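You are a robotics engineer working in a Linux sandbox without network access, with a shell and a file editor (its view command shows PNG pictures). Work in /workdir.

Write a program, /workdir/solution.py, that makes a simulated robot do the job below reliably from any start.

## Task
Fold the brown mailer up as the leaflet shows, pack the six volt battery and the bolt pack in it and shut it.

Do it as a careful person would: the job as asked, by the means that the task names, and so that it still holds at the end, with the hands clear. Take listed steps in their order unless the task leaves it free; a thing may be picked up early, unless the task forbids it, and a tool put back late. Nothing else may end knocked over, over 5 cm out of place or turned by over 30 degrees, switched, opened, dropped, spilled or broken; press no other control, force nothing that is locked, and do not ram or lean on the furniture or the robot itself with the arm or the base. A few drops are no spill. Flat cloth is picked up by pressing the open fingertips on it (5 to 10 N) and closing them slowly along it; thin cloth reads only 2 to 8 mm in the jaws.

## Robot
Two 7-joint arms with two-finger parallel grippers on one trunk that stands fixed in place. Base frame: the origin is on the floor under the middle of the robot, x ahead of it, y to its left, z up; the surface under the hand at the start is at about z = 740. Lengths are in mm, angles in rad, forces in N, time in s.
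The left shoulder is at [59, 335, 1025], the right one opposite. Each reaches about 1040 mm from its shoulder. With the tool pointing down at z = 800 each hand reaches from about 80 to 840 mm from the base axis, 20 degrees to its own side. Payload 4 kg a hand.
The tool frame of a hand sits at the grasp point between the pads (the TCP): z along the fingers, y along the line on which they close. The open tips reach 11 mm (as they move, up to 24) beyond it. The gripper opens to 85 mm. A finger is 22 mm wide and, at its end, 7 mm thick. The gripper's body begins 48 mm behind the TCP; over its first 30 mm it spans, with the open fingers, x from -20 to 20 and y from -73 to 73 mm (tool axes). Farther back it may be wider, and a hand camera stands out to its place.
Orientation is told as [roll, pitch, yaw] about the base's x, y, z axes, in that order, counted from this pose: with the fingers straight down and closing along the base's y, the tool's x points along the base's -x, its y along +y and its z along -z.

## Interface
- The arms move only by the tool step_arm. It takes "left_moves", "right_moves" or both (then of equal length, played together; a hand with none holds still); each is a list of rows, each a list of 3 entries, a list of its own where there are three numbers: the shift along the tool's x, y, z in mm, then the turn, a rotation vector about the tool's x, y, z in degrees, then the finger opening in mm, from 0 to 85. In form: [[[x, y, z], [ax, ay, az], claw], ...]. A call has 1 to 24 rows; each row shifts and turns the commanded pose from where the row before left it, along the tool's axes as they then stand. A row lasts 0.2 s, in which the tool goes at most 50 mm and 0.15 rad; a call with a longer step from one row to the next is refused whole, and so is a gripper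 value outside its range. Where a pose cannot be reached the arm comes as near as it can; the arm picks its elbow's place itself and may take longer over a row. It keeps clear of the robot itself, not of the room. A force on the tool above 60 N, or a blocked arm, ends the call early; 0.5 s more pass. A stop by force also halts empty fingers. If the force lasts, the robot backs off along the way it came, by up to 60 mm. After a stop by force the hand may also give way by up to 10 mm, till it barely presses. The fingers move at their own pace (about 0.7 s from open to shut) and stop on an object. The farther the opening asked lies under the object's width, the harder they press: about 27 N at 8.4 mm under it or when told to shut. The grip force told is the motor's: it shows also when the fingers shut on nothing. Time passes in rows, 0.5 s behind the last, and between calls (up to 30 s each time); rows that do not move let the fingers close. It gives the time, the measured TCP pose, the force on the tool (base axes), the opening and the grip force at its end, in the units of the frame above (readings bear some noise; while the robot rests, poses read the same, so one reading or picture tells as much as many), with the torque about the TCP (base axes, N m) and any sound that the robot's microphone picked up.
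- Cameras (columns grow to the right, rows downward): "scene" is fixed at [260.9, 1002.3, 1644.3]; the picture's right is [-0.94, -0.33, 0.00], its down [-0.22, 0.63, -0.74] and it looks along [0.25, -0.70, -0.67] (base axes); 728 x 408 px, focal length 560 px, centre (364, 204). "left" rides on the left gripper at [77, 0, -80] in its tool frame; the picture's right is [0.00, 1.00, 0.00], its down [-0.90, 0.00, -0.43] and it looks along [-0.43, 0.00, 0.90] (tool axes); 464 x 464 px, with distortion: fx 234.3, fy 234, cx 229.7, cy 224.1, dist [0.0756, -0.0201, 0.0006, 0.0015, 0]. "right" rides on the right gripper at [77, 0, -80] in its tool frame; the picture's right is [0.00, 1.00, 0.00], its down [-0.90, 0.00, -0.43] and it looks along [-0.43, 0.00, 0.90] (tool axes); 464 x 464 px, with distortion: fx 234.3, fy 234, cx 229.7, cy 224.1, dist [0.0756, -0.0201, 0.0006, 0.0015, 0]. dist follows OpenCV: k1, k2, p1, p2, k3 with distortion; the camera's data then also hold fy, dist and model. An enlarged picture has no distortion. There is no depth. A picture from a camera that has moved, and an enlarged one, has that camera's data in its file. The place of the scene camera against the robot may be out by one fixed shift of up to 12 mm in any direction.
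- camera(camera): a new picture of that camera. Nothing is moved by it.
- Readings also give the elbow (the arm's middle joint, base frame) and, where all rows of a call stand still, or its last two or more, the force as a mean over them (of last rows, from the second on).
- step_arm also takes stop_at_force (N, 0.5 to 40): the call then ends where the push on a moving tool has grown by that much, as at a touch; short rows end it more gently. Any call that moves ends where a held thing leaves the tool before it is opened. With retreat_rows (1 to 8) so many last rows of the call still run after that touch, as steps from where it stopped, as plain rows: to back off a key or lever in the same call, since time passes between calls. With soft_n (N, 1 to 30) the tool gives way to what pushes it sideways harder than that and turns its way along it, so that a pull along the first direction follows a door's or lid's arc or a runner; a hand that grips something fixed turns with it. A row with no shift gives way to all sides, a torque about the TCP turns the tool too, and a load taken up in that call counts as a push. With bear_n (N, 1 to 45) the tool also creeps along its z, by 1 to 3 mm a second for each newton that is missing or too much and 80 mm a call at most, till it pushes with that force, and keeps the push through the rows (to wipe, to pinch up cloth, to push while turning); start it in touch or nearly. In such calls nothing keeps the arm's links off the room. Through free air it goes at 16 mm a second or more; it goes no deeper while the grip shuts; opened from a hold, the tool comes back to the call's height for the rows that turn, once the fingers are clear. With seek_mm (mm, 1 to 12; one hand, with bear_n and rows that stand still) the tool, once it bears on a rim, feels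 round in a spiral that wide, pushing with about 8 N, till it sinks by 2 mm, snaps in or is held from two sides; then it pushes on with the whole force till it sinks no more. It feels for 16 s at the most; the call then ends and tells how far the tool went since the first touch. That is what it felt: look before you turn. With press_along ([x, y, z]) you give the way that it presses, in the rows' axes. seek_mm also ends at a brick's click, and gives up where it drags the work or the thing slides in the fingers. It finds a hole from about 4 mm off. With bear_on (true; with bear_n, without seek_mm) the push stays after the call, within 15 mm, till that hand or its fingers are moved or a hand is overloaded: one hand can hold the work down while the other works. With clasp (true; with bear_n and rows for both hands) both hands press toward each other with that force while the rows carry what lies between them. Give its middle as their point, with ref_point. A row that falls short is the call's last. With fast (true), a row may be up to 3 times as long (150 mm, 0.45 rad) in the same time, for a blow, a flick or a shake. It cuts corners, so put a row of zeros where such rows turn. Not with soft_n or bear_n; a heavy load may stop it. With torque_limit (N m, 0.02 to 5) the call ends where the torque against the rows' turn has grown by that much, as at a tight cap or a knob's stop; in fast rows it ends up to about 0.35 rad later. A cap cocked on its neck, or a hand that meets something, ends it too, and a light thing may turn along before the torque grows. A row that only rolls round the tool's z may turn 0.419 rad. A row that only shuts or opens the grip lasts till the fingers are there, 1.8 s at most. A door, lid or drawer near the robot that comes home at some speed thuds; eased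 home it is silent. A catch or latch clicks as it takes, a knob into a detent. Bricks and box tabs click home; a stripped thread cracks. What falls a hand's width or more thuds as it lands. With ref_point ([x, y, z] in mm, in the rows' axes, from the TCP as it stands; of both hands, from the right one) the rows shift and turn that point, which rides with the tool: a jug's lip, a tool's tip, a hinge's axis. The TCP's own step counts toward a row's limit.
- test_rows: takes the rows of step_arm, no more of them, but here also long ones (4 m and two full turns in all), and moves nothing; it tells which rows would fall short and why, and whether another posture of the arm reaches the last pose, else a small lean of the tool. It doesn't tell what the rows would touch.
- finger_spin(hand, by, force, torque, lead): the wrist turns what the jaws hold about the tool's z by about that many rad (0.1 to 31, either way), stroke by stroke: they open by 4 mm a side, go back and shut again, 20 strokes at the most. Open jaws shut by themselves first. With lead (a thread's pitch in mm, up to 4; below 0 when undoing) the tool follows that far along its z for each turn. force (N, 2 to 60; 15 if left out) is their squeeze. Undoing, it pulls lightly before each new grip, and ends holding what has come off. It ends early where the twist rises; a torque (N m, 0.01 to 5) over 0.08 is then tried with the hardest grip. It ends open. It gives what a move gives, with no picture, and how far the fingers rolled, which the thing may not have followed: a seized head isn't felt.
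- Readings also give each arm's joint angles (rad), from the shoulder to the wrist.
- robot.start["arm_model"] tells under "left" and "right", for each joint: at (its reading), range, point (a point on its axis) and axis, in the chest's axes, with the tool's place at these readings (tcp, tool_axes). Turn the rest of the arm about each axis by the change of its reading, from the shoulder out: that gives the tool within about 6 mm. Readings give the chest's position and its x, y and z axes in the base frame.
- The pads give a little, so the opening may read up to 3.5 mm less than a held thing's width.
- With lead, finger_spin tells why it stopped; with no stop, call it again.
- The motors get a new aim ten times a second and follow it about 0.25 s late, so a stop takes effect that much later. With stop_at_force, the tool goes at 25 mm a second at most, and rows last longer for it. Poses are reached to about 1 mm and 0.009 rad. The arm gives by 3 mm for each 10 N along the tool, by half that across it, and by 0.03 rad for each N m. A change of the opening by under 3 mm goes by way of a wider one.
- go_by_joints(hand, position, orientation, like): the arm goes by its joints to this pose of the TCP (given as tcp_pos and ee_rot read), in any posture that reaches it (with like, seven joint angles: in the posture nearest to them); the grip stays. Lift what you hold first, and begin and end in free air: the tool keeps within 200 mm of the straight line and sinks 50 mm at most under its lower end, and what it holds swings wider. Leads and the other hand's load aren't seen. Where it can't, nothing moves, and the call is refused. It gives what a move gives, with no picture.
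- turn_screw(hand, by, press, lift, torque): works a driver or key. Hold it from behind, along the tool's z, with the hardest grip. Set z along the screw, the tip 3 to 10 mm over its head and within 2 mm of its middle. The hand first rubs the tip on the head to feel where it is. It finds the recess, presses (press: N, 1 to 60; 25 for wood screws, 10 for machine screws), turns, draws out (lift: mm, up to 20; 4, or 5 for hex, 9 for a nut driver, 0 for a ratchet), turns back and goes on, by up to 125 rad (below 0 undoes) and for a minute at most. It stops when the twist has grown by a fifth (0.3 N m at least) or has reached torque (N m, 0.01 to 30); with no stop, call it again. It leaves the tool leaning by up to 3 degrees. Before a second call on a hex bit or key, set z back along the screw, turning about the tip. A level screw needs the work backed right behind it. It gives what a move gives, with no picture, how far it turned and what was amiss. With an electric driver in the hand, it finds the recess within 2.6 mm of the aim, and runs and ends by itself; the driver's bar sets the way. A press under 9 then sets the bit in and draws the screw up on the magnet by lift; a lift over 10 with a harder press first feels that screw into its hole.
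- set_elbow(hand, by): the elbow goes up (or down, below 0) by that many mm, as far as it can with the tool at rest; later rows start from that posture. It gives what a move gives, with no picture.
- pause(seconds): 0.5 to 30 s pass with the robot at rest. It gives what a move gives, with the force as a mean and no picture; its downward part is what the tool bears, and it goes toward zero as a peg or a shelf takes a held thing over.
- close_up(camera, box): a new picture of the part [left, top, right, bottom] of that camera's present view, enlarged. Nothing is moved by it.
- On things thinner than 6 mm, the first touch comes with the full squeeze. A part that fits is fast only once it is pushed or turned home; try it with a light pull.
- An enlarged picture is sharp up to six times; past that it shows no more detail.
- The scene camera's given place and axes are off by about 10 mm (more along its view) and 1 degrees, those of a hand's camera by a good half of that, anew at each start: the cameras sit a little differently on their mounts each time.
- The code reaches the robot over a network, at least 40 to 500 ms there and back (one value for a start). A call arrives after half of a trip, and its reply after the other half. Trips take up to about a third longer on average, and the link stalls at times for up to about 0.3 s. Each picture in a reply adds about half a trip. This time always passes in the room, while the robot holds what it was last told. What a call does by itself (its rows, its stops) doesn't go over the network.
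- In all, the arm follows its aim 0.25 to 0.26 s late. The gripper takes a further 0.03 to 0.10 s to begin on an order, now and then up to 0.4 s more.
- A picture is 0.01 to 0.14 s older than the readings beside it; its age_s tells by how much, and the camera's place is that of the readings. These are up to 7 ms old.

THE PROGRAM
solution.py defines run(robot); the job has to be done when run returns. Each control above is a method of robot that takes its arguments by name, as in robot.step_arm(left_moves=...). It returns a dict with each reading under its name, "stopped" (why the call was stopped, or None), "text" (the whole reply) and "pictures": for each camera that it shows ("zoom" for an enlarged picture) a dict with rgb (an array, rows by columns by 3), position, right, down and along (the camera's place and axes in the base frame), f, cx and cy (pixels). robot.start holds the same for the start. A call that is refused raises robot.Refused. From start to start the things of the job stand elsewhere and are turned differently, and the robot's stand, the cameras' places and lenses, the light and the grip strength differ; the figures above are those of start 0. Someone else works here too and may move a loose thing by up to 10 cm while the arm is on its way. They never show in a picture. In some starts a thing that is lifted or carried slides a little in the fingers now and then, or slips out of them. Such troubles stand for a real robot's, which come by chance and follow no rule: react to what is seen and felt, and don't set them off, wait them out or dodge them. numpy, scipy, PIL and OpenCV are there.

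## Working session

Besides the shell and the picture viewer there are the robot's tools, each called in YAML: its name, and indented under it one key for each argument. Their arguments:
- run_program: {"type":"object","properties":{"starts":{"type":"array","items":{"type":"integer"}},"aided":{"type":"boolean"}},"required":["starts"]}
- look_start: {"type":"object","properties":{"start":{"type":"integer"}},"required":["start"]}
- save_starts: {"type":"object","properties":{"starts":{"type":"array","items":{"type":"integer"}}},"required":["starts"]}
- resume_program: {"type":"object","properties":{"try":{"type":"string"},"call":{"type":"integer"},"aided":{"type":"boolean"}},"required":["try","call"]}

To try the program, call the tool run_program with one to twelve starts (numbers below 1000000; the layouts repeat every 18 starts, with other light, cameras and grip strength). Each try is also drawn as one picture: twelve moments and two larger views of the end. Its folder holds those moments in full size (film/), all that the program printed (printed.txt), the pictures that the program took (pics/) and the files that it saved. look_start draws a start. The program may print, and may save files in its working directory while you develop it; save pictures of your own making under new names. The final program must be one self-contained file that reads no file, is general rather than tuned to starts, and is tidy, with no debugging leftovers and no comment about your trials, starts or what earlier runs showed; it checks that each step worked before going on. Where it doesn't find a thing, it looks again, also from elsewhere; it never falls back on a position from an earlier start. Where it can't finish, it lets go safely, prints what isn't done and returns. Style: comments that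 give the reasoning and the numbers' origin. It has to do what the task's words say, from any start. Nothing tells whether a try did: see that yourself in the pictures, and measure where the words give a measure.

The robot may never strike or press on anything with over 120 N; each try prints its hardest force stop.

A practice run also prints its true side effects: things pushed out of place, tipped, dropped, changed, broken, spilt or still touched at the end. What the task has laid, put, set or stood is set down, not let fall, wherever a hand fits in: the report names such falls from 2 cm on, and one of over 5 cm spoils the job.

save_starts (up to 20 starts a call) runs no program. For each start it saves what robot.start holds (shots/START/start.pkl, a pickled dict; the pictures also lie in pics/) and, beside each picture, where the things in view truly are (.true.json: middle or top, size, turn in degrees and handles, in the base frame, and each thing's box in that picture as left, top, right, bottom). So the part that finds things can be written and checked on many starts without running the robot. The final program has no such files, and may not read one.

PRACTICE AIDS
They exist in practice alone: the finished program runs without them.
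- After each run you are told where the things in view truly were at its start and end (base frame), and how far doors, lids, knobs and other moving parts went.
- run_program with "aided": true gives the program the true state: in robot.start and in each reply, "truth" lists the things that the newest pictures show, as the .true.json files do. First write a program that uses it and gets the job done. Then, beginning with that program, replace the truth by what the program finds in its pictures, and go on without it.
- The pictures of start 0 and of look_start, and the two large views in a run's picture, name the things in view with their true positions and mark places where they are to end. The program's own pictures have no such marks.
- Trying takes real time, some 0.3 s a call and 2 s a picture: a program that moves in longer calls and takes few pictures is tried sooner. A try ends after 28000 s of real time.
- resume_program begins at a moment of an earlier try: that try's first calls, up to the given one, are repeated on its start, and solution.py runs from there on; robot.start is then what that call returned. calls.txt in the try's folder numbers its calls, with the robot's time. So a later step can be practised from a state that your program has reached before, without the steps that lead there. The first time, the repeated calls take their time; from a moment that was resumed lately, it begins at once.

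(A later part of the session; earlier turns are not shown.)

```bash
cd /workdir; cat dev/lib.py; nproc; free -g
```

```text
import numpy as np, cv2, pickle
from scipy.spatial.transform import Rotation as Rot
np.set_printoptions(precision=1,suppress=True,linewidth=200)
R0=np.diag([-1.,1.,-1.])
A=lambda *a: np.array(a,float)
def rx(d): return Rot.from_euler('x',d,degrees=True).as_matrix()
def ry(d): return Rot.from_euler('y',d,degrees=True).as_matrix()
def rz(d): return Rot.from_euler('z',d,degrees=True).as_matrix()
def unit(v): v=np.array(v,float); return v/np.linalg.norm(v)
def rax(ax,d): return Rot.from_rotvec(unit(ax)*np.radians(d)).as_matrix()
H=('left','right')
class Bot:
    def __init__(s,robot):
        s.r=robot; s.last=robot.start; s.cmd={}; s.truth={}; s.n=0
        s.take(robot.start)
        for h in H:
            s.sync(h); s.cmd[h][2]=min(85,max(0,s.last[h+'_finger_gap']))
    def take(s,r):
        if 'left_tcp_pos' in r: s.last=r
        t=r.get('truth')
        if t:
            s.live={x['name']:x for x in t}; s.truth.update(s.live)
    def meas(s,h):
        return np.array(s.last[h+'_tcp_pos'],float), Rot.from_euler('xyz',s.last[h+'_ee_rot']).as_matrix()@R0
    def sync(s,h):
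        p,R=s.meas(h); g=s.cmd[h][2] if h in s.cmd else 85
        s.cmd[h]=[p,R,g]
    def F(s,h): return np.array(s.last.get(h+'_mean force',s.last[h+'_ft_force']))
    def play(s,paths,**kw):
        n=max(len(v) for v in paths.values())
        for i in range(0,n,24):
            args={}
            for h,v in paths.items():
                rows=[]
                for k in range(i,min(n,i+24)):
                    p,R,g=v[min(k,len(v)-1)]
                    p0,Rc,_=s.cmd[h]
                    rows.append([(Rc.T@(p-p0)).tolist(),Rot.from_matrix(Rc.T@R).as_rotvec(degrees=True).tolist(),float(g)])
                    s.cmd[h]=[np.array(p,float),R,g]
                args[h+'_moves']=rows
            r=s.r.step_arm(**args,**kw); s.take(r); s.n+=1
            if r['stopped']:
                print('STOP',r['stopped'][:90])
                for h in paths: s.sync(h)
                if 'held thing left' in r['stopped']:
                    k=i+int(r['stopped'].split()[3])-1
                    rest={h:v[min(k,len(v)-1):] for h,v in paths.items()}
                    m=max(s.steps(s.cmd[h],v[0]) for h,v in rest.items())
                    return s.play({h:s.interp(s.cmd[h],v[0],m)+list(v[1:]) for h,v in rest.items()},**kw)
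                return r
        for h in paths:
            if np.linalg.norm(s.F(h))<2.5: s.sync(h)
        return r
    def steps(s,a,b,v=45,w=8):
        d=np.linalg.norm(b[0]-a[0]); an=np.degrees(Rot.from_matrix(a[1].T@b[1]).magnitude())
        return max(1,int(np.ceil(d/v)),int(np.ceil(an/w)))
    def interp(s,a,b,n):
        rv=Rot.from_matrix(a[1].T@b[1]).as_rotvec()
        return [(a[0]+(b[0]-a[0])*k/n, a[1]@Rot.from_rotvec(rv*k/n).as_matrix(), b[2]) for k in range(1,n+1)]
    def fill(s,a,b):
        b=list(b)+[None]*(3-len(b))
        return [np.array(a[0] if b[0] is None else b[0],float), a[1] if b[1] is None else b[1], a[2] if b[2] is None else b[2]]
    def go(s,v=45,w=8,left=None,right=None,hold=0,**kw):
        """left/right: list of waypoints (p,R,g); played together segment by segment"""
        W={h:x for h,x in (('left',left),('right',right)) if x is not None}
        cur={h:s.cmd[h] for h in W}; paths={h:[] for h in W}
        for k in range(max(len(x) for x in W.values())):
            nx={h:s.fill(cur[h],W[h][k]) if k<len(W[h]) else cur[h] for h in W}
            n=max(s.steps(cur[h],nx[h],v,w) for h in W)
            for h in W: paths[h]+=s.interp(cur[h],nx[h],n)
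            cur=nx
        for h in W: paths[h]+=[paths[h][-1]]*hold
        return s.play(paths,**kw)
    def mv(s,h,*wps,**kw): return s.go(**{h:list(wps)},**kw)
    def show(s,tag=''):
        o=tag
        for h in H:
            p,R=s.meas(h)
            o+=f" | {h[0]} p{p} e{p-s.cmd[h][0]} a{np.degrees(Rot.from_matrix(R@s.cmd[h][1].T).magnitude()):.1f} F{s.F(h)} g{s.last[h+'_finger_gap']}"
        print(o)
    def pic(s,cam,name=None,box=None):
        r=s.r.camera(camera=cam) if box is None else s.r.close_up(camera=cam,box=[int(x) for x in box])
        s.take(r); p=r['pictures'][cam if box is None else 'zoom']
        if name: cv2.imwrite(name+'.png',p['rgb'][...,::-1])
        return p
    def zoom(s,P,half,name=None,cam='scene'):
        c=(s.r.start['pictures'].get('scene') or getattr(s,'scene',None)) if cam=='scene' else s.pic(cam)
        if c is None: c=s.scene=s.pic('scene')
        d=np.array(P)-c['position']; z=d@c['along']; u=c['cx']+c['f']*d@c['right']/z; v=c['cy']+c['f']*d@c['down']/z; k=half*c['f']/z
        Hh,Ww=c['rgb'].shape[:2]
        return s.pic(cam,name,[max(0,u-k),max(0,v-k*.6),min(Ww,u+k),min(Hh,v+k*.6)])
    def angles(s):
        return {n[13:]:t['now'] for n,t in s.truth.items() if 'now' in t}
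def down(yaw): return rz(yaw)@R0
def ext(g): return 11+np.sqrt(57.5**2-(37-(85-g)/2)**2)-44.2
def tool(z,x):
    z=unit(z); x=np.array(x,float); x=unit(x-z*(x@z)); return np.c_[x,np.cross(z,x),z]
PIV={'left outer wall':(-93.3,0),'right outer wall':(93.3,0),'back wall':(0,54),'front wall':(0,-54)}
FLAT={'left inner wall':(-201.6,0),'right inner wall':(201.6,0),'lid':(0,174.4),'tuck flap':(0,257.2),'left back ear':(-113.8,86.5),'right back ear':(113.8,86.5),'left front ear':(-113.8,-86.8),'right front ear':(113.8,-86.8),'left lid wing':(-107,174.2),'right lid wing':(107,174.2)}
class Box:
    def __init__(s,b):
        T=b.live; m=T.get('brown mailer'); src=[];dst=[];ax=[]
        if m: src.append((0,0)); dst.append(m['centre'][:2])
        for n,p in PIV.items():
            t=T.get('brown mailer '+n)
            if t: src.append(p); dst.append(t['pivot'][:2]); d=unit(p); ax.append(np.arctan2(t['axis'][1],t['axis'][0])-np.arctan2(-d[0],d[1]))
        for n,p in FLAT.items():
            t=T.get('brown mailer '+n)
            if t and t['centre'][2]<743.5 and abs(t['now'])<2: src.append(p); dst.append(t['centre'][:2])
        src=np.array(src,float);dst=np.array(dst,float); a=src-src.mean(0); c=dst-dst.mean(0)
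        z=((c[:,0]+1j*c[:,1])*(a[:,0]-1j*a[:,1])).sum()+sum(np.exp(1j*x) for x in ax)*100**2
        if m: z+=np.exp(1j*np.radians(m['yaw']))*55**2
        s.yaw=np.degrees(np.angle(z)); s.R=rz(s.yaw); o=dst.mean(0)-s.R[:2,:2]@src.mean(0); s.o=A(o[0],o[1],740)
    def P(s,*p): return s.o+s.R@(A(*p) if len(p)==3 else np.array(p[0],float))
    def D(s,*p): return s.R@(A(*p) if len(p)==3 else np.array(p[0],float))
    def __repr__(s): return f"M({s.o[0]:.1f},{s.o[1]:.1f},{s.yaw:.1f})"
def ang(b,*names):
    a=b.angles(); return ' '.join(f"{n}={a.get(n)}" for n in (names or a))
Z=A(0,0,1)
def lean_to(u,lean,cam=1):
    """finger pointing down and along u, camera on top (cam=1) or below (-1)"""
    t=np.radians(lean); return tool(u*np.sin(t)-Z*np.cos(t),u*cam*np.cos(t)+Z*cam*np.sin(t))
def at_tip(P,R,loc=(0,0,24)): return P-R@A(*loc),R
def low_tip(P,R,g=0):
    """pose whose lowest pad corner is at height of P, tip centre above P"""
    c=[R@A(x,y,0) for x in(-11,11) for y in(-7.5-g/2,7.5+g/2)]
    return P-R[:,2]*ext(g)-Z*min(k[2] for k in c),R
def press(b,h,P,R,N=20,g=0):
    b.mv(h,low_tip(P+Z*25,R,g)+(g,),low_tip(P+Z*2,R,g))
    b.mv(h,(None,),hold=7,bear_n=N,bear_on=True,press_along=(R.T@-Z).tolist()); b.sync(h)
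def crack(b,h,edge,u,L,N=10,top=52,step=5):
    R=lean_to(u,0)
    b.mv(h,at_tip(edge-u*5+Z*30,R,(11,0,24)),at_tip(edge-u*5+Z*3,R,(11,0,24)))
    b.mv(h,(b.cmd[h][0]-Z*8,),v=4,stop_at_force=2)
    p=b.cmd[h][0]-Z*.6
    path=[(p,R,0),(p+u*3,R,0),(p+u*6,R,0)]+[(p+u*6,R,0)]*5
    for a in [2,5]+list(np.arange(5+step,top+.1,step)):
        t=np.radians(a); path.append((p+u*6+u*L*(1-np.cos(t))+Z*L*np.sin(t),R,0))
    b.play({h:path},bear_n=N,press_along=(R.T@u).tolist())
    print('crack',N,'F',b.F(h),'e %.1f'%((b.meas(h)[0]-b.cmd[h][0])@u),moved(b))
    b.sync(h); p=b.cmd[h][0]; b.mv(h,(p-u*10+Z*3,),(p-u*45+Z*3,)); print('   rest',moved(b),Box(b))
def moved(b): return {k:v for k,v in b.angles().items() if abs(v)>1.5}
def on_panel(hinge,u,a,r,R):
    """pose with the pad's nearest corner on the outer face of a panel hinged at hinge, raised by a toward u"""
    t=np.radians(a); d=-u*np.cos(t)+Z*np.sin(t); n=u*np.sin(t)+Z*np.cos(t)
    c=hinge+d*r-n*1.5; cs=[R@A(x,y,0) for x in(-11,11) for y in(-7.5,7.5)]
    k=max(cs,key=lambda k:k@n); k=k-np.cross(u,Z)*(k@np.cross(u,Z))
    if R[:,2]@n>.95: k=n*(k@n)+d*max(k@d for k in cs)
    return c-k-R[:,2]*24,R
def split(h,R):
    """R = swing @ rz(yaw) @ R0, yaw within the hand's range"""
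    z=R[:,2]; ax=np.cross(-Z,z); n=np.linalg.norm(ax); sw=ax/n*np.arctan2(n,-z[2]) if n>1e-9 else ax*0
    Q=Rot.from_rotvec(-sw).as_matrix()@R@R0.T; y=np.degrees(np.arctan2(Q[1,0],Q[0,0]))
    return sw,((y+35)%360-35 if h=='left' else (y-35)%360+35-360)
def swing(b,h,p,R,g=None):
    p0,Ra,g0=b.cmd[h]; s0,y0=split(h,Ra); s1,y1=split(h,R); n=int(max(abs(y1-y0)/40,np.linalg.norm(s1-s0)/.7))+1
    return [(p0+(p-p0)*k/n,Rot.from_rotvec(s0+(s1-s0)*k/n).as_matrix()@down(y0+(y1-y0)*k/n),g) for k in range(1,n+1)]
2
               total        used        free      shared  buff/cache   available
Mem:               3           0           3           0           0           3
Swap:              0           0           0
```

```bash
cd /workdir; cat dev/s1.py; echo ------; cat dev/r.py; echo -----; cat dev/chk.py; cat dev/mk.sh; cat solution.py | tail -30; ls runs
```

```text
X=A(1,0,0); Y=A(0,1,0)
def W(M,p,R,g=None): return (M.P(p),M.R@R,g)
def tipat(P,R,g=0): return A(*P)-R[:,2]*ext(g),R,g
def turned(pose,c,ax,d,shift=(0,0,0)):
    Q=rax(ax,d); return (c+Q@(pose[0]-c)+A(*shift),Q@pose[1],pose[2])
def front(b):
    M=Box(b); u=M.D(0,1,0); Rr=lean_to(-u,30)
    b.go(left=[(A(400,250,950),down(90),0),(A(400,250,900),lean_to(u,0),0)],right=[(A(450,-200,950),Rr,0)])
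    press(b,'right',M.P(0,30,3),Rr,30)
    for N in (10,10,13,13,10,10):
        crack(b,'left',Box(b).P(20,-122,0),u,68,N)
        if b.angles()['front wall']>15: break
    M=Box(b); hg=M.P(20,-54,1.5); R=lean_to(u,35)
    b.mv('left',on_panel(hg,u,16,85,R),*[on_panel(hg,u,a,57,R) for a in list(range(16,145,8))+[149,153]])
    print(b.F('left'),moved(b)); b.take(b.r.pause(seconds=6)); print(b.F('left'),moved(b))
    b.mv('left',*[on_panel(hg,u,a,57,R) for a in range(140,60,-10)]); print(moved(b))
    b.go(left=[(b.cmd['left'][0]+Z*90,)],right=[(b.cmd['right'][0]+Z*70,)])
def back(b):
    M=Box(b); u=M.D(0,1,0); print(M)
    Rp=tool(-Z,-M.D(1,0,0))
    Rf=lean_to(-u,75)
    b.go(left=[tipat(M.P(0,-57,110),Rp,45)],right=[tipat(M.P(0,320,110),Rf)])
    b.go(left=[tipat(M.P(0,-57,33),Rp,45)],right=[tipat(M.P(0,320,55),Rf)])
    b.mv('left',(None,None,0)); b.show('pinch'); print(Box(b),moved(b))
    g0=tuple(b.cmd['left']); c=M.P(0,-57,0)
    b.mv('left',*[turned(g0,c,M.D(1,0,0),a,(0,0,a/8)) for a in (7,14,21,28,35,42,49,54)],hold=2); b.pic('scene','rock'); b.show('rock'); print(moved(b),b.live.get('brown mailer tuck flap',{}).get('centre'),b.live.get('brown mailer'))
    b.mv('right',tipat(M.P(0,215,55),Rf),tipat(M.P(0,215,70),Rf))
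    b.mv('left',*[turned(g0,c,M.D(1,0,0),a,(0,0,a/8-1)) for a in (49,42,35,28,21)]); print(moved(b)); b.mv('left',(None,None,45)); p,R,g=b.cmd['left']
    Rh=tool(-Z*np.cos(.21)+u*np.sin(.21),-u)
    b.mv('left',(p-R[:,2]*70,),tipat(M.P(0,-40,110),Rh,0)); b.pic('scene','rest'); print(moved(b),b.live.get('brown mailer'))
    b.mv('left',low_tip(M.P(0,-22,25),Rh)); press(b,'left',M.P(0,-20,3),Rh,30); b.pic('scene','pressed');b.show('pressed'); print(Box(b),moved(b))
    M=Box(b); hg=M.P(0,54,1.5)
    for a,r,e in [(35,170,15),(50,160,15),(65,130,15),(80,90,15),(90,57,20),(105,57,25),(120,57,25),(130,57,25),(140,57,25),(147,57,25),(153,57,25)]:
        b.mv('right',on_panel(hg,-u,a,r,lean_to(-u,90-e))); print(a,b.F('right'),b.F('left'),moved(b),Box(b))
    b.pic('scene','over'); b.take(b.r.pause(seconds=6)); print(moved(b))
    b.mv('right',*[on_panel(hg,-u,a,57,lean_to(-u,70)) for a in range(140,79,-10)]); p=b.cmd['right'][0]
    b.mv('right',(p+u*150,)); print(moved(b)); b.mv('left',(b.cmd['left'][0]+Z*110,)); b.pic('scene','backdone'); print(moved(b),Box(b))
def back(b):
    M=Box(b); u=M.D(0,1,0); print(M)
    Rp=tool(-Z,-M.D(1,0,0))
    Rf=lean_to(-u,85)
    b.go(left=[tipat(M.P(0,-57,110),Rp,45)],right=[tipat(M.P(0,320,110),Rf)])
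    b.go(left=[tipat(M.P(0,-55,33),Rp,45)],right=[tipat(M.P(0,320,70),Rf)])
    b.mv('left',(None,None,0))
    g0=tuple(b.cmd['left']); c=M.P(0,-55,0); ax=M.D(1,0,0)
    b.mv('left',*[turned(g0,c,ax,a,(0,0,a*1.2)) for a in (7,14,21,28,35,42,49,58)],hold=2); print(moved(b),b.live.get('brown mailer tuck flap',{}).get('centre'))
    b.mv('right',tipat(M.P(0,200,70),Rf))
    b.mv('left',turned(g0,c,ax,50,(0,0,20)),turned(g0,c,ax,35,(0,0,1))); print(moved(b)); b.mv('left',(None,None,45)); p,R,g=b.cmd['left']
    Rh=tool(-Z*np.cos(.21)+u*np.sin(.21),-u)
    b.mv('left',(p-R[:,2]*60,),tipat(M.P(0,-70,120),Rh,0),tipat(M.P(0,-35,90),Rh,0)); b.pic('scene','rest'); print(moved(b),b.live.get('brown mailer'))
    b.mv('left',low_tip(M.P(0,-22,25),Rh)); press(b,'left',M.P(0,-20,3),Rh,30); b.pic('scene','pressed');b.show('pressed'); print(Box(b),moved(b))
    M=Box(b); hg=M.P(0,54,1.5)
    for a,r,e in [(35,165,5),(50,150,5),(65,120,10),(80,90,15),(90,57,20),(105,57,25),(120,57,25),(130,57,25),(140,57,25),(147,57,25),(153,57,25)]:
        b.mv('right',on_panel(hg,-u,a,r,lean_to(-u,90-e))); print(a,b.F('right'),b.F('left'),moved(b),Box(b))
    b.pic('scene','over'); b.take(b.r.pause(seconds=25)); print(moved(b))
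    b.mv('right',*[on_panel(hg,-u,a,57,lean_to(-u,70)) for a in range(140,79,-10)]); p=b.cmd['right'][0]
    b.mv('right',(p+u*150,)); print(moved(b)); b.mv('left',(b.cmd['left'][0]+Z*110,)); b.pic('scene','backdone'); print(moved(b),Box(b))
def moved(b):
    S={'front wall':'F','back wall':'B','lid':'lid','tuck flap':'tuck'}
    return ' '.join(f"{S.get(k,''.join(w[0] for w in k.split()))}={v:.0f}" for k,v in sorted(b.angles().items()) if abs(v)>1.5)
def back(b):
    M=Box(b); u=M.D(0,1,0); print(M)
    Rp=tool(-Z,-M.D(1,0,0))
    Rf=lean_to(-u,85)
    b.go(left=[tipat(M.P(0,-57,110),Rp,45)],right=[tipat(M.P(-45,320,110),Rf)])
    b.go(left=[tipat(M.P(0,-55,33),Rp,45)],right=[tipat(M.P(-45,320,70),Rf)])
    b.mv('left',(None,None,0))
    g0=tuple(b.cmd['left']); c=M.P(0,-55,0); ax=M.D(1,0,0)
    b.mv('left',*[turned(g0,c,ax,a,(0,0,a*1.2)) for a in (7,14,21,28,35,42,49,58)],hold=2); print(moved(b),b.live.get('brown mailer tuck flap',{}).get('centre'))
    b.mv('right',tipat(M.P(-45,200,70),Rf))
    b.mv('left',turned(g0,c,ax,50,(0,0,20)),turned(g0,c,ax,35,(0,0,1))); print(moved(b)); b.mv('left',(None,None,45)); p,R,g=b.cmd['left']
    b.mv('left',(p-R[:,2]*60,),tipat(M.P(-60,-90,130),Rp,72),tipat(M.P(-202,0,130),Rp,72),tipat(M.P(-202,0,40),Rp,72)); b.pic('scene','rest'); print(moved(b),b.live.get('brown mailer'))
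    press(b,'left',M.P(-202,0,3),Rp,35,72); b.pic('scene','pressed');b.show('pressed'); print(Box(b),moved(b))
    M=Box(b); hg=M.P(-60,54,1.5)
    for a,r,e in [(35,165,5),(50,150,5),(65,120,10),(80,90,15),(90,57,20),(105,57,25),(120,57,25),(130,57,25),(140,57,25),(147,57,25),(153,57,25),(158,57,25)]:
        b.mv('right',on_panel(hg,-u,a,r,lean_to(-u,90-e))); print(a,b.F('right'),b.F('left'),moved(b),Box(b))
    b.pic('scene','over'); b.take(b.r.pause(seconds=25)); print(moved(b),Box(b),b.F('right'))
    b.mv('right',*[on_panel(hg,-u,a,57,lean_to(-u,70)) for a in range(140,69,-10)]); p=b.cmd['right'][0]
    b.mv('right',(p+u*100,)); print(moved(b)); b.mv('left',(b.cmd['left'][0]+Z*110,)); b.pic('scene','backdone'); print(moved(b),Box(b))
V=tool(-Z,(0,-1,0))
MX=np.diag([-1.,1,1]); MY=np.diag([1.,-1,1])
def side(M,s,p,R,g=None):
    if s<0: p=MX@p; R=MX@R@MY
    return M.P(p),M.R@R,g
def corner_on(c,n,R,g=0):
    cs=[R@A(x,y,0) for x in(-11,11) for y in(-7.5,7.5)]; k=max(k@n for k in cs)
    return c-n*k-R[:,2]*24,R,g
class Fr(Box):
    def __init__(s,o,yaw): s.o=A(o[0],o[1],740); s.yaw=yaw; s.R=rz(yaw)
HOLD=ry(20)@tool(-Z,X)
def pinch(b,h,M,s):
    b.mv(h,side(M,s,*tipat((60,-62,120),HOLD,50)),side(M,s,*tipat((55,-58,36),HOLD,50)),side(M,s,*tipat((55,-54,36),HOLD,50))); b.mv(h,(None,None,0))
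def turn(b):
    M=Box(b); b.go(left=[(b.cmd['left'][0]+Z*30,None,50)],right=[(A(450,-330,900),lean_to(A(0,1,0),40))])
    pinch(b,'left',M,-1); b.pic('scene'); print(Box(b),moved(b))
    M=Box(b); g0=tuple(b.cmd['left']); d=(-90-M.yaw)%360
    b.mv('left',*[turned(g0,M.o,Z,a,(0,-M.o[1]*a/d,1)) for a in np.linspace(0,d,14)],v=25)
    b.mv('left',turned(g0,M.o,Z,d,(470-M.o[0],-M.o[1],0)),v=25); b.pic('scene','turned'); print(Box(b),moved(b))
EAR={1:(20,[(-45,55,-10),(-20,55,-5),(0,55,0),(20,55,5),(40,55,10),(60,50,20),(80,42,27),(100,32,30),(120,22,30),(140,12,30),(155,5,30),(168,5,30)]),
    -1:(32,[(-45,15,10),(-20,15,10),(0,15,10),(30,20,5),(60,20,0),(90,20,0),(120,15,-5),(140,10,-8),(152,5,-10),(162,5,-10)])}
def earpose(sy,z,a,xl,fl,r=35):
    t=np.radians(a); d=A(np.cos(t),-sy*np.sin(t),0); n=A(-np.sin(t),-sy*np.cos(t),0)
    return corner_on(A(90,54*sy,z)+d*r-n*1.5,n,rx(fl)@ry(xl)@V)
def ears(b,h,s):
    M=Box(b)
    for sy in (1,-1):
        z,path=EAR[sy]; P=[earpose(sy,z,*q) for q in path]; p,R,g=P[0]
        b.mv(h,side(M,s,p-R[:,2]*110,R,0),side(M,s,*P[0]),*[side(M,s,*q) for q in P[1:]],v=20); print(sy,moved(b),b.F(h)); b.pic('scene',f'ear{s}{sy}')
        b.take(b.r.pause(seconds=8)); print(moved(b))
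        p,R,g=P[-1]; q=A(35,0,p[2]+5)
        b.mv(h,side(M,s,q,R),side(M,s,q+A(0,-20,110),V)); print(moved(b),Box(b))
def straddle(phi,zL=32,bb=42,xL=95.5):
    t=np.radians(phi); C=A(90-bb*np.sin(t)-4*np.cos(t)*-1*0,0,70+bb*np.cos(t))+4.5*A(np.cos(t),0,np.sin(t)); L=A(xL,0,zL)
    g=np.linalg.norm(C-L); R=ry(np.degrees(np.arctan2(C[2]-L[2],L[0]-C[0])))@V
    return tipat((C+L)/2,R,min(g,85))
def wall(b,h,o,s):
    M=Box(b); R=ry(55)@V; g0=tuple(b.cmd[o])
    b.mv(h,side(M,s,*tipat((200,0,150),R)),side(M,s,*tipat((265,0,60),R)),side(M,s,*tipat((255,0,14),R)))
    b.mv(o,turned(g0,M.P(-93*s,0,0),M.D(0,-s,0),11)); print(moved(b),[v['centre'] for k,v in b.live.items() if 'inner' in k])
    b.mv(h,side(M,s,*tipat((212,0,14),R)))
    hg=A(93.3,0,1.5)
    b.go(**{h:[side(M,s,*on_panel(hg,-X,22,120,R))],o:[g0]})
    b.mv(o,(None,),hold=4,bear_n=12,bear_on=True,press_along=(b.cmd[o][1].T@-Z).tolist()); print(moved(b),Box(b))
    for a,r,l in [(35,120,55),(50,115,60),(65,90,65),(78,55,70),(90,40,70)]:
        b.mv(h,side(M,s,*on_panel(hg,-X,a,r,ry(l)@V)),v=20); print(a,moved(b),b.F(h))
    b.pic('scene','up')
    for ph in (30,45,60,75,90,105,120,135,150,165,180):
        b.mv(h,side(M,s,*straddle(ph)),v=20); print(ph,moved(b),b.F(h),b.last[h+'_finger_gap'],b.last.get('sound',''))
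        if ph in(90,150): b.zoom(M.P(90*s,0,40),120,f'roll{ph}')
    b.mv(h,(None,None,0)); print(moved(b),b.last['text'][-300:]); b.zoom(M.P(90*s,0,40),120,'shut')
    b.mv(h,(None,),hold=6,bear_n=30); print(moved(b),b.last['text'][-300:])
    b.mv(h,(None,None,40)); print(moved(b)); b.mv(h,(b.cmd[h][0]+Z*90,)); print(moved(b),Box(b)); b.zoom(M.P(90*s,0,40),120,'done')
def snd(b): return [l for l in b.last['text'].split('\n') if any(w in l.lower() for w in('sound','click','heard','microph'))]
def upright(b,h,s):
    M=Box(b); R=ry(55)@V
    b.mv(h,*[side(M,s,*tipat(p,R)) for p in((170,0,150),(170,125,140),(120,125,140))])
    b.mv(h,*[side(M,s,*tipat(p,R)) for p in((120,58,140),)],v=15); print(moved(b),b.F(h))
    b.mv(h,*[side(M,s,*tipat(p,R)) for p in((120,80,140),(200,80,140))]); print(moved(b))
def wall(b,h,o,s):
    M=Box(b); R=ry(55)@V; g0=tuple(b.cmd[o])
    b.mv(h,side(M,s,*tipat((200,0,150),R)),side(M,s,*tipat((265,0,60),R)),side(M,s,*tipat((255,0,14),R)))
    b.mv(o,turned(g0,M.P(-93*s,0,0),M.D(0,-s,0),11)); print(moved(b),[v['centre'] for k,v in b.live.items() if 'inner' in k])
    b.mv(h,side(M,s,*tipat((212,0,14),R)))
    hg=A(93.3,0,1.5)
    b.go(**{h:[side(M,s,*on_panel(hg,-X,22,120,R))],o:[g0]})
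    b.mv(o,(None,),hold=4,bear_n=12,bear_on=True,press_along=(b.cmd[o][1].T@-Z).tolist()); print(moved(b),Box(b)); M=Box(b)
    b.mv(h,*[side(M,s,*on_panel(hg,-X,a,r,ry(l)@V)) for a,r,l in [(35,120,55),(50,115,60),(65,90,65),(78,55,70),(90,40,70)]],v=20); print(moved(b),b.F(h))
    b.mv(h,*[side(M,s,*straddle(ph)) for ph in (30,45,60,75,90,105,120,135,150)],v=20); print(moved(b),b.F(h),b.last[h+'_finger_gap'])
    for g in(22,16,0):
        b.mv(h,side(M,s,*tipat((95-max(g,10)/2,0,32),V,g))); print(g,moved(b),b.F(h),b.last[h+'_finger_gap'],snd(b))
    b.mv(h,(None,),hold=6,bear_n=30); print(moved(b),b.meas(h)[0],snd(b))
    b.mv(h,(None,None,40)); print(moved(b)); b.mv(h,(b.cmd[h][0]+Z*90,)); print(moved(b),Box(b)); b.zoom(M.P(90*s,0,40),120,'done')
def over(phi,lean,bb=50):
    t=np.radians(phi); n=A(-np.cos(t),0,-np.sin(t))
    return corner_on(A(91,0,70)+A(-np.sin(t),0,np.cos(t))*bb-n*4,n,ry(lean)@V)
def wall(b,h,o,s):
    M=Box(b); R=ry(55)@V; g0=tuple(b.cmd[o])
    b.mv(h,side(M,s,*tipat((200,0,150),R)),side(M,s,*tipat((265,0,60),R)),side(M,s,*tipat((255,0,14),R)))
    b.mv(o,turned(g0,M.P(-93*s,0,0),M.D(0,-s,0),11)); print(moved(b),[v['centre'] for k,v in b.live.items() if 'inner' in k])
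    b.mv(h,side(M,s,*tipat((212,0,14),R)))
    hg=A(93.3,0,1.5)
    b.go(**{h:[side(M,s,*on_panel(hg,-X,22,120,R))],o:[g0]})
    b.mv(o,(None,),hold=4,bear_n=12,bear_on=True,press_along=(b.cmd[o][1].T@-Z).tolist()); print(moved(b),Box(b)); M=Box(b)
    b.mv(h,*[side(M,s,*on_panel(hg,-X,a,120,R)) for a in (35,50,65,80)],*[side(M,s,*over(ph,55-ph/4)) for ph in range(0,111,15)],v=20); print(moved(b),b.F(h))
    b.mv(h,*[side(M,s,*over(ph,55-ph/4,55)) for ph in (75,45)],side(M,s,*tipat((170,0,120),R))); print(moved(b))
    p,R,g=straddle(60,35,40)
    b.mv(h,side(M,s,p+A(85,0,0),R,g),hold=2); b.mv(h,side(M,s,p,R,g),v=20); print(moved(b),b.F(h),g,b.last[h+'_finger_gap'])
    b.mv(h,*[side(M,s,*straddle(ph,35,40)) for ph in (75,90,105,120,135,150)],v=20); print(moved(b),b.F(h),b.last[h+'_finger_gap'])
    for g in(22,16,0):
        b.mv(h,side(M,s,*tipat((95-max(g,10)/2,0,32),V,g))); print(g,moved(b),b.F(h),b.last[h+'_finger_gap'],snd(b))
    b.mv(h,(None,),hold=6,bear_n=30); print(moved(b),b.meas(h)[0],snd(b))
    b.mv(h,(None,None,40)); print(moved(b)); b.mv(h,(b.cmd[h][0]+Z*90,)); print(moved(b),Box(b)); b.zoom(M.P(90*s,0,40),120,'done')
def lock(b,h,o,s):
    M=Box(b)
    b.mv(o,(None,),hold=4,bear_n=28,bear_on=True,press_along=(b.cmd[o][1].T@-Z).tolist())
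    b.mv(h,*[side(M,s,*straddle(ph,35-(ph-60)/10,40+(ph-60)/10)) for ph in (75,90,105,120,135,150)],v=20); print(moved(b),b.F(h),b.last[h+'_finger_gap'],b.cmd[h][2])
    for g,z in((27,24),(24,25),(21,28),(18,31),(15,34),(12,36),(8.5,38)):
        b.mv(h,side(M,s,*tipat((95-max(g,10)/2,0,z),V,g))); print(g,moved(b),b.F(h),b.last[h+'_finger_gap'],b.last[h+'_grip_force'],snd(b))
    for z in (33,28,22,16):
        b.mv(h,side(M,s,*tipat((90,0,z),V,g))); print(z,moved(b),b.F(h),b.last[h+'_finger_gap'],b.last[h+'_grip_force'],snd(b))
    b.mv(h,(None,None,40)); print(moved(b)); b.mv(h,(b.cmd[h][0]+Z*90,)); print(moved(b),Box(b))
def snd(b): return [l for l in b.last['text'].split('\n') if not l.startswith(('left_','right_','chest','time','left ','right '))]
def lock(b,h,o,s):
    M=Box(b)
    b.mv(o,(None,),hold=4,bear_n=28,bear_on=True,press_along=(b.cmd[o][1].T@-Z).tolist())
    b.mv(h,*[side(M,s,*straddle(ph,35-(ph-60)/10,40+(ph-60)/10)) for ph in (75,90,105,120,135,150)],v=20)
    def pr(t): print(t,' '.join(w for w in moved(b).split() if w[:3] in('riw','rwt','row','liw','lwt','low') or w[0] in'BF'),b.F(h),b.last[h+'_finger_gap'],b.last[h+'_grip_force'],snd(b))
    for g,z in((26,18),(22,21),(18,25),(14,29),(10,33),(5,35),(0,35)):
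        b.mv(h,side(M,s,*tipat((95-max(g,10)/2,0,z),V,g))); pr(g)
    g=7
    for z in (30,22,14,8):
        b.mv(h,side(M,s,*tipat((90,0,z),V,g))); pr(z)
    b.mv(h,(None,None,40)); pr('open'); b.mv(h,(b.cmd[h][0]+Z*90,))
    b.mv(h,side(M,s,*tipat((90,0,100),V,0)),side(M,s,*tipat((90,0,76),V,0)))
    for N in (8,25):
        b.mv(h,(None,),hold=5,bear_n=N); pr(N)
    b.mv(h,(b.cmd[h][0]+Z*70,)); pr('end')
WING=[(-30,55,-8,58),(-10,55,-4,54),(10,55,0,50),(30,55,8,48),(50,52,15,48),(70,46,22,50),(90,38,27,54),(110,28,28,60),(130,18,25,68),(145,10,22,73),(158,5,20,73)]
def wingpose(a,xl,fl,y,r=38,z=115):
    t=np.radians(a); d=A(np.cos(t),-np.sin(t),0); n=A(-np.sin(t),-np.cos(t),0)
    return corner_on(A(82,y,z)+d*r-n*1.5,n,rx(fl)@ry(xl)@V)
def wing(b,h,s):
    M=Box(b); P=[wingpose(*q) for q in WING]; p,R,g=P[0]
    b.mv(h,side(M,s,A(215,0,170),R,0),side(M,s,p-R[:,2]*70,R,0),side(M,s,*P[0]))
    for q,w in zip(P[1:],WING[1:]):
        b.mv(h,side(M,s,*q),v=20); print(w[0],few(b),b.F(h))
    b.pic('scene',f'wing{s}'); b.take(b.r.pause(seconds=6)); print(few(b))
    p,R,g=P[-1]
    b.mv(h,side(M,s,A(25,20,p[2]+5),R),side(M,s,A(20,-50,220),V)); print(few(b),Box(b))
def few(b,keep=('B','F','lid','tuck','rlw','llw')): return ' '.join(w for w in moved(b).split() if w.split('=')[0] in keep)
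def few(b,keep=('B','F','lid','tuck','rlw','llw','liw','low','lwt','lbe','riw')):
    m=b.live.get('brown mailer',{})
    return ' '.join(w for w in moved(b).split() if w.split('=')[0] in keep)+f" {m.get('centre')} t{m.get('tilt')} {snd(b) or ''}"
def few(b,keep=('B','F','lid','tuck','rlw','llw','liw','riw')):
    m=b.live.get('brown mailer',{}); live={''.join(w[0] for w in n[13:].split()) for n in b.live}|{'B','F','lid','tuck'}
    return ' '.join(w+('' if w.split('=')[0] in live else '?') for w in moved(b).split() if w.split('=')[0] in keep)+f" {m.get('centre')} y{m.get('yaw')} t{m.get('tilt')} {[x for x in snd(b) if x!='taken'] or ''}"
def wing(b,h,s):
    M=Box(b); P=[wingpose(*q) for q in WING]; p,R,g=P[0]
    b.mv(h,side(M,s,A(215,0,170),R,0),side(M,s,p-R[:,2]*70,R,0),side(M,s,*P[0]))
    for k in (1,4,8):
        b.mv(h,*[side(M,s,*q) for q in P[k:k+3+(k==4)]],v=20); print(few(b),b.F(h))
    b.take(b.r.pause(seconds=4)); print(few(b))
    p,R,g=P[-1]
    b.mv(h,side(M,s,A(25,20,p[2]+5),R),side(M,s,A(20,-50,220),V)); b.pic('scene'); print(few(b),Box(b))
def pack(b,h,name,w,hh,x,y,lean):
    b.pic('scene'); t=b.truth[name]; c=A(*t['centre']); yaw=t['yaw']
    yaw=(yaw+30)%180-30 if h=='left' else (yaw-30)%180+30-180
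    R=rz(yaw)@ry(-8)@R0; tip=A(c[0],c[1],740+6)
    b.mv(h,*swing(b,h,*tipat(tip+Z*170,R,85))); b.mv(h,tipat(tip+Z*60,R,w+25)); f0=b.r.pause(seconds=1); b.take(f0); f0=b.F(h)
    b.mv(h,tipat(tip,R,w)[:2]); b.mv(h,(None,None,0)); print(b.last[h+'_finger_gap'])
    b.mv(h,(b.cmd[h][0]+Z*150,)); b.take(b.r.pause(seconds=1.5)); print('weight',b.F(h)-f0)
    b.pic('scene'); M=Box(b); R=ry(lean)@rx(8)@V
    z=3+6+abs(np.sin(np.radians(lean)))*w/2
    b.mv(h,*swing(b,h,*side(M,1,*tipat((x,y-20,130),R,w)[:2]))); b.mv(h,side(M,1,*tipat((x,y,90),R,w)[:2]),side(M,1,*tipat((x,y,z+8),R,w)[:2]),v=25); print(b.F(h)-f0,few(b))
    b.mv(h,side(M,1,*tipat((x,y,z-4),R,w)[:2]),v=5,stop_at_force=3); print(M.R.T@(b.meas(h)[0]-M.o),few(b))
    b.mv(h,(None,None,w+7)); b.sync(h); p,R,g=b.cmd[h]; b.mv(h,(p-R[:,2]*150,)); b.pic(h,name[:4]); print(few(b),{k:(M.R.T@(A(*v['centre'])-M.o),v['yaw']) for k,v in b.live.items() if k in('bolt pack','six volt battery')})
WING=[(-30,55,-8,58),(-10,55,-4,54),(10,55,0,50),(30,55,8,48),(50,52,15,48),(70,46,22,50),(90,38,27,53),(110,28,28,56),(130,18,25,60),(145,10,22,62),(154,5,20,62)]
def holdside(b,h,M,s,N=20):
    R=rx(30)@V; p=tipat((90,-17,38),R,10)[0]
    b.mv(h,side(M,s,p-R[:,2]*90,R,40),side(M,s,p,R,40)); b.mv(h,(None,None,0))
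    b.mv(h,(None,),hold=4,bear_n=N,bear_on=True,press_along=(b.cmd[h][1].T@-Z).tolist())
def letgo(b,h,g=40):
    b.mv(h,(None,None,g)); b.sync(h); p,R,g=b.cmd[h]; b.mv(h,(p-R[:,2]*90,))
HG=A(0,54,69.5)
def lidpt(th,s,off=0): return HG+rx(th)@A(0,off,s)
def tuckpt(th,ph,d,off=0): return lidpt(th,105)+rx(th+ph)@A(0,off,d)
def tuckgrip(th,ph,x=58,g=0): return tipat(tuckpt(th,ph,35)+X*x,rx(th+ph)@tool(-X,-Z),g)
def astride(th,ph,s1=60,d2=38,x=-10,more=0):
    P1=lidpt(th,s1,1.5); P2=tuckpt(th,ph,d2,1.5); e=unit(P1-P2); g=np.linalg.norm(P1-P2)+more
    return tipat((P1+P2)/2+X*x,rx(np.degrees(np.arctan2(e[2],e[1])))@tool(-Z,X),g)
def shut(b):
    M=Box(b); h='right'; o='left'; S=lambda q: side(M,1,*q)
    p,R,g=tuckgrip(0,0,58,45)
    b.mv(h,*swing(b,h,*S((p+X*90,R,g)))); b.mv(h,S((p,R,g))); b.mv(h,S(tuckgrip(0,0))); b.pic('scene'); print(few(b),b.F(h))
    for ph in (30,60,90,103): b.mv(h,*[S(tuckgrip(0,a)) for a in np.linspace(ph-25,ph,4)]); print(ph,few(b),b.F(h))
    letgo(b,o); b.mv(o,side(M,-1,A(200,-80,260),V))
    b.pic('scene')
    for th in (15,30,42,50): b.mv(h,*[S(tuckgrip(a,103)) for a in np.linspace(th-8,th,3)]); print(th,few(b),b.F(h))
    b.zoom(M.P(0,0,70),160,'z1')
    p,R,g=astride(50,103,more=14); b.mv(o,*swing(b,o,*S((p+Z*110,R,g)))); b.mv(o,S((p,R,g)),S(astride(50,103,more=3))); print(few(b),b.F(o))
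    b.mv(h,(None,None,14)); b.mv(h,(b.cmd[h][0]+M.D(60,0,0),)); b.pic(h,'r1'); print('free',few(b),b.F(o))
    for th,ph in ((50,110),(50,115),(55,115),(60,115),(65,113)):
        b.mv(o,S(astride(th,ph))); print(th,ph,few(b),b.F(o),b.last[o+'_finger_gap'])
    b.pic(h,'r2'); b.mv(h,(b.cmd[h][0]+M.D(100,0,60),))
    for th,s1 in ((66,70),(75,78),(84,80),(90,80)):
        R=tool(-Z,X); b.mv(o,S(tipat(lidpt(th,s1,1.5)+A(-10,-35,0),R,70)),v=15); print(th,few(b),b.F(o))
    b.mv(o,(None,),hold=5,bear_n=12); print(few(b),b.F(o)); b.take(b.r.pause(seconds=10))
    b.sync(o); b.mv(o,(b.cmd[o][0]+Z*20,),v=5); print(few(b)); b.mv(o,(b.cmd[o][0]+Z*100,),side(M,-1,A(250,0,260),R)); b.pic('scene'); print(few(b)); b.take(b.r.pause(seconds=10)); print(few(b)); b.zoom(M.P(0,0,70),160,'z2')
------
def run(robot):
    b=Bot(robot); b.cmd['right'][2]=14; b.cmd['left'][2]=56; b.pic('scene'); M=Box(b); print(few(b),M); h='right'; o='left'; S=lambda q: side(M,1,*q)
    R=ry(55)@V
    b.mv(h,(b.cmd[h][0]+M.D(70,0,40),None,0)); b.mv(h,*swing(b,h,*S(tipat((170,90,110),R))),S(tipat((0,90,35),R)),S(tipat((0,70,35),R)))
    b.mv(h,S(tipat((0,67,35),R))); b.pic('scene'); print(few(b),b.F(h),b.F(o))
    for th,ph in ((50,103),(50,110),(50,116),(55,116),(60,116),(65,114),(70,110)):
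        b.mv(o,S(astride(th,ph))); print(th,ph,few(b),b.F(o),b.F(h),b.last[o+'_finger_gap'])
    b.zoom(M.P(0,0,70),160,'z1')
    for th,s1 in ((70,70),(77,78),(84,80),(90,80)):
        R=tool(-Z,X); b.mv(o,S(tipat(lidpt(th,s1,1.5)+A(-10,-35,0),R,70)),v=15); print(th,few(b),b.F(o))
    b.mv(o,(None,),hold=5,bear_n=12); print(few(b),b.F(o)); b.mv(h,(b.cmd[h][0]+M.D(0,15,0),),(b.cmd[h][0]+M.D(200,15,100),))
    b.sync(o); b.mv(o,(b.cmd[o][0]+Z*20,),v=5); print(few(b)); b.mv(o,(b.cmd[o][0]+Z*100,),side(M,-1,A(250,0,260),R)); b.pic('scene'); print(few(b)); b.take(b.r.pause(seconds=10)); print(few(b)); b.zoom(M.P(0,0,70),160,'z2')
-----
import sys; sys.path.insert(0,'/workdir/dev')
from lib import *
from scipy.spatial import cKDTree
def grid_box(x0,x1,y0,y1,z0,z1,st=4):
    g=[np.linspace(a,b,max(2,int(abs(b-a)/st)+1)) for a,b in((x0,x1),(y0,y1),(z0,z1))]
    P=np.stack(np.meshgrid(*g,indexing='ij'),-1); m=np.ones(P.shape[:3],bool); m[1:-1,1:-1,1:-1]=False
    return P[m]
def caps(a,b,r,w):
    o=[]
    for t in np.linspace(0,1,10):
        c=a+(b-a)*t
        for q in np.linspace(0,2*np.pi,10,endpoint=False):
            for x in np.linspace(-w,w,7): o.append((x,c[0]+r*np.cos(q),c[1]+r*np.sin(q)))
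    return np.array(o)
_G={}
def gripper(g):
    g=round(g)
    if g in _G: return _G[g]
    e=ext(g); F=A(g/2+7.8,e-44.5); Q=F+A(18,-6.5); S=A(12.7,-77); D=A(30.6,-83.5); K=D+(Q-(S+A(17.9,-6.5)))*0
    ph=np.radians(39-46*g/85); K=D+31.7*A(np.cos(ph),np.sin(ph))
    parts={}
    for s in(1,-1):
        m=A(1,s,1); n='+' if s>0 else '-'
        parts['pad'+n]=grid_box(-11,11,g/2,g/2+7.5,e-37.5,e,2.5)*m
        parts['link'+n]=np.r_[caps(F,Q,6,13.5),caps(Q,K,6,13.5),caps(D,K,8,13.5),caps(S,F,6,19.5)]*m
    parts['palm']=grid_box(-20,20,-25,25,-78,-48)
    parts['body']=grid_box(-38,38,-42,42,-200,-72,6)
    parts['block']=grid_box(-53,-30,-22,22,-100,-65)
    parts['cam']=grid_box(62,92,-14,14,-97,-66)
    parts['vis']=grid_box(30,79,-42,42,-150,-115,6)
    parts['wrist']=grid_box(-42,42,-42,42,-350,-200,10)
    _G[g]=parts; return parts
def panels(a):
    """name -> (polygon in flat frame, 4x4)"""
    def hinge(T,p,ax,d):
        H=np.eye(4); Q=rax(ax,d); p=A(p[0],p[1],1.5); H[:3,:3]=Q; H[:3,3]=p-Q@p; return T@H
    I=np.eye(4); o={}; rect=lambda x0,x1,y0,y1:[(x0,y0),(x1,y0),(x1,y1),(x0,y1)]
    o['base']=(rect(-93.3,93.3,-54,54),I)
    TF=hinge(I,(0,-54),(-1,0,0),a.get('F',0)); TB=hinge(I,(0,54),(1,0,0),a.get('B',0))
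    TL=hinge(TB,(0,122),(1,0,0),a.get('lid',0)); TT=hinge(TL,(0,227),(1,0,0),a.get('tuck',0))
    o['F']=(rect(-90,90,-122,-54),TF); o['B']=(rect(-90,90,54,122),TB); o['lid']=(rect(-83,83,122,227),TL)
    o['tuck']=([(-78,227),(78,227),(78,266),(71.6,281.6),(56,288),(-56,288),(-71.6,281.6),(-78,266)],TT)
    ear=[(90,56.5),(136.5,56.5),(140.3,60),(140.3,103),(116,118),(90,119.5)]
    wing=[(83,125),(95,127.5),(110,136),(125,150),(141.5,170),(141.5,199),(83,220)]
    for s,n in((1,'r'),(-1,'l')):
        ax=(0,-s,0); M=lambda P,k=1:[(s*x,k*y) for x,y in P]
        o[n+'fe']=(M(ear,-1),hinge(TF,(s*90,0),ax,a.get(n+'fe',0))); o[n+'be']=(M(ear),hinge(TB,(s*90,0),ax,a.get(n+'be',0)))
        o[n+'lw']=(M(wing),hinge(TL,(s*82,0),ax,a.get(n+'lw',0)))
        T1=hinge(I,(s*93.3,0),ax,a.get(n+'ow',0)); T2=hinge(T1,(s*161.3,0),ax,a.get(n+'wt',0)); T3=hinge(T2,(s*168.2,0),ax,a.get(n+'iw',0))
        o[n+'ow']=(M(rect(93.3,161.3,-55.5,55.5)),T1); o[n+'wt']=(M(rect(161.3,168.2,-53,53)),T2); o[n+'iw']=(M([(168.2,-51),(234.3,-48.2),(234.3,48.2),(168.2,51)]),T3)
    return o
def sd(P,poly,T):
    q=(P-T[:3,3])@T[:3,:3]; V=np.array(poly,float); E=np.roll(V,-1,0)-V
    d=q[:,None,:2]-V; t=np.clip((d*E).sum(-1)/(E*E).sum(-1),0,1); dd=np.linalg.norm(d-t[...,None]*E,axis=-1).min(1)
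    y=q[:,1:2]; c=((V[:,1]>y)!=(V[:,1]+E[:,1]>y))&(q[:,:1]<V[:,0]+(y-V[:,1])*E[:,0]/np.where(E[:,1]==0,1e-9,E[:,1]))
    dd=np.where(c.sum(1)%2==1,0,dd); dz=np.maximum(abs(q[:,2]-1.5)-1.5,0)
    return np.hypot(dd,dz)
def check(pose,a,lim=8,other=None):
    p,R,g=pose; out={}
    G={k:v@R.T+p for k,v in gripper(g).items()}
    for n,(poly,T) in panels(a).items():
        for k,P in G.items():
            d=sd(P,poly,T).min()
            if d<lim: out[f'{k}/{n}']=round(d,1)
    for k,P in G.items():
        if P[:,2].min()<lim: out[k+'/table']=round(P[:,2].min(),1)
    if other:
        O=np.concatenate(list(gripper(other[2]).values()))@other[1].T+other[0]
        out['other']=round(cKDTree(O).query(np.concatenate(list(G.values())))[0].min())
    return ' '.join(f'{k}={v}' for k,v in out.items())
def hand(az,lean,cam):
    """hand leaning toward azimuth az (deg, where the wrist is), camera toward azimuth cam"""
    t=np.radians(lean); back=rz(az)@A(np.sin(t),0,np.cos(t)); return tool(-back,rz(cam)@A(1,0,0))
def corner_on(c,n,R,g=0,z=None):
    """closed tip face placed so that its corner farthest along n is in the plane through c"""
    cs=[R@A(x,y,0) for x in(-11,11) for y in(-7.5,7.5)]; k=max(k@n for k in cs)
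    return c-n*k-R[:,2]*24,R,g
#!/bin/bash
cd /workdir; cat dev/lib.py "$@" > solution.py; python3 -m py_compile solution.py
            lean = axis * np.arctan2(size, -R[2, 2]) / max(size, 1e-9)
            flat = Rotation.from_rotvec(-lean).as_matrix() @ R @ DOWN
            yaw = -hand * np.degrees(np.arctan2(flat[1, 0], flat[0, 0]))
            return np.append(lean, -hand * np.radians((yaw + 35) % 360 - 35))

        p = self.aim[hand][0]
        a, b = split(self.aim[hand][1]), split(pose[1])
        n = int(np.linalg.norm(b - a) / np.radians(23)) + 1
        way = []
        for t in np.arange(1, n + 1) / n:
            c = a + (b - a) * t
            R = Rotation.from_rotvec(c[:3]).as_matrix() @ rot(Z, np.degrees(c[3])) @ DOWN
            way.append((p + (pose[0] - p) * t, R, pose[2]))
        return way

    def travel(self, poses):
        """Goes through free air to a pose for each hand named."""
        return self.move({h: self.swing(h, pose) for h, pose in poses.items()})
def run(robot):
    import os,pickle
    print(os.getcwd(),os.path.exists('/workdir/dev/lib.py'))
    a=Arms(robot); P=[]
    a.travel({h:(vec(450,-260*h,1120),DOWN,85) for h in NAME})
    P+=[(NAME[h],robot.camera(camera=NAME[h])['pictures'][NAME[h]]) for h in NAME]
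    P+=[('scene',robot.camera(camera='scene')['pictures']['scene'])]
    a.travel({h:(vec(470,-170*h,1050),rot(Z,180)@DOWN,85) for h in NAME})
    print([ (a.measured(h)[0].tolist(),a.read(h,'ee_rot').tolist()) for h in NAME])
    P+=[(NAME[h],robot.camera(camera=NAME[h])['pictures'][NAME[h]]) for h in NAME]
    z=robot.close_up(camera='left',box=[100,50,332,282])['pictures']['zoom']; print(z['rgb'].shape,z['f'])
    pickle.dump((robot.start['pictures'],P),open('views.pkl','wb'))
002_start2
003_start6
004_start6
005_start6
006_start6
007_start6
008_start6
009_start14
010_start14
011_start14
012_start14
013_start14
013_start6
014_start14
015_start14
016_start14
017_start14
018_start14
019_start14
020_start14
021_start14
022_start14
023_start14
024_start14
025_start14
026_start14
027_start14
028_start14
029_start14
030_start14
031_start14
032_start14
033_start0
033_start16
033_start4
033_start5
033_start7
```

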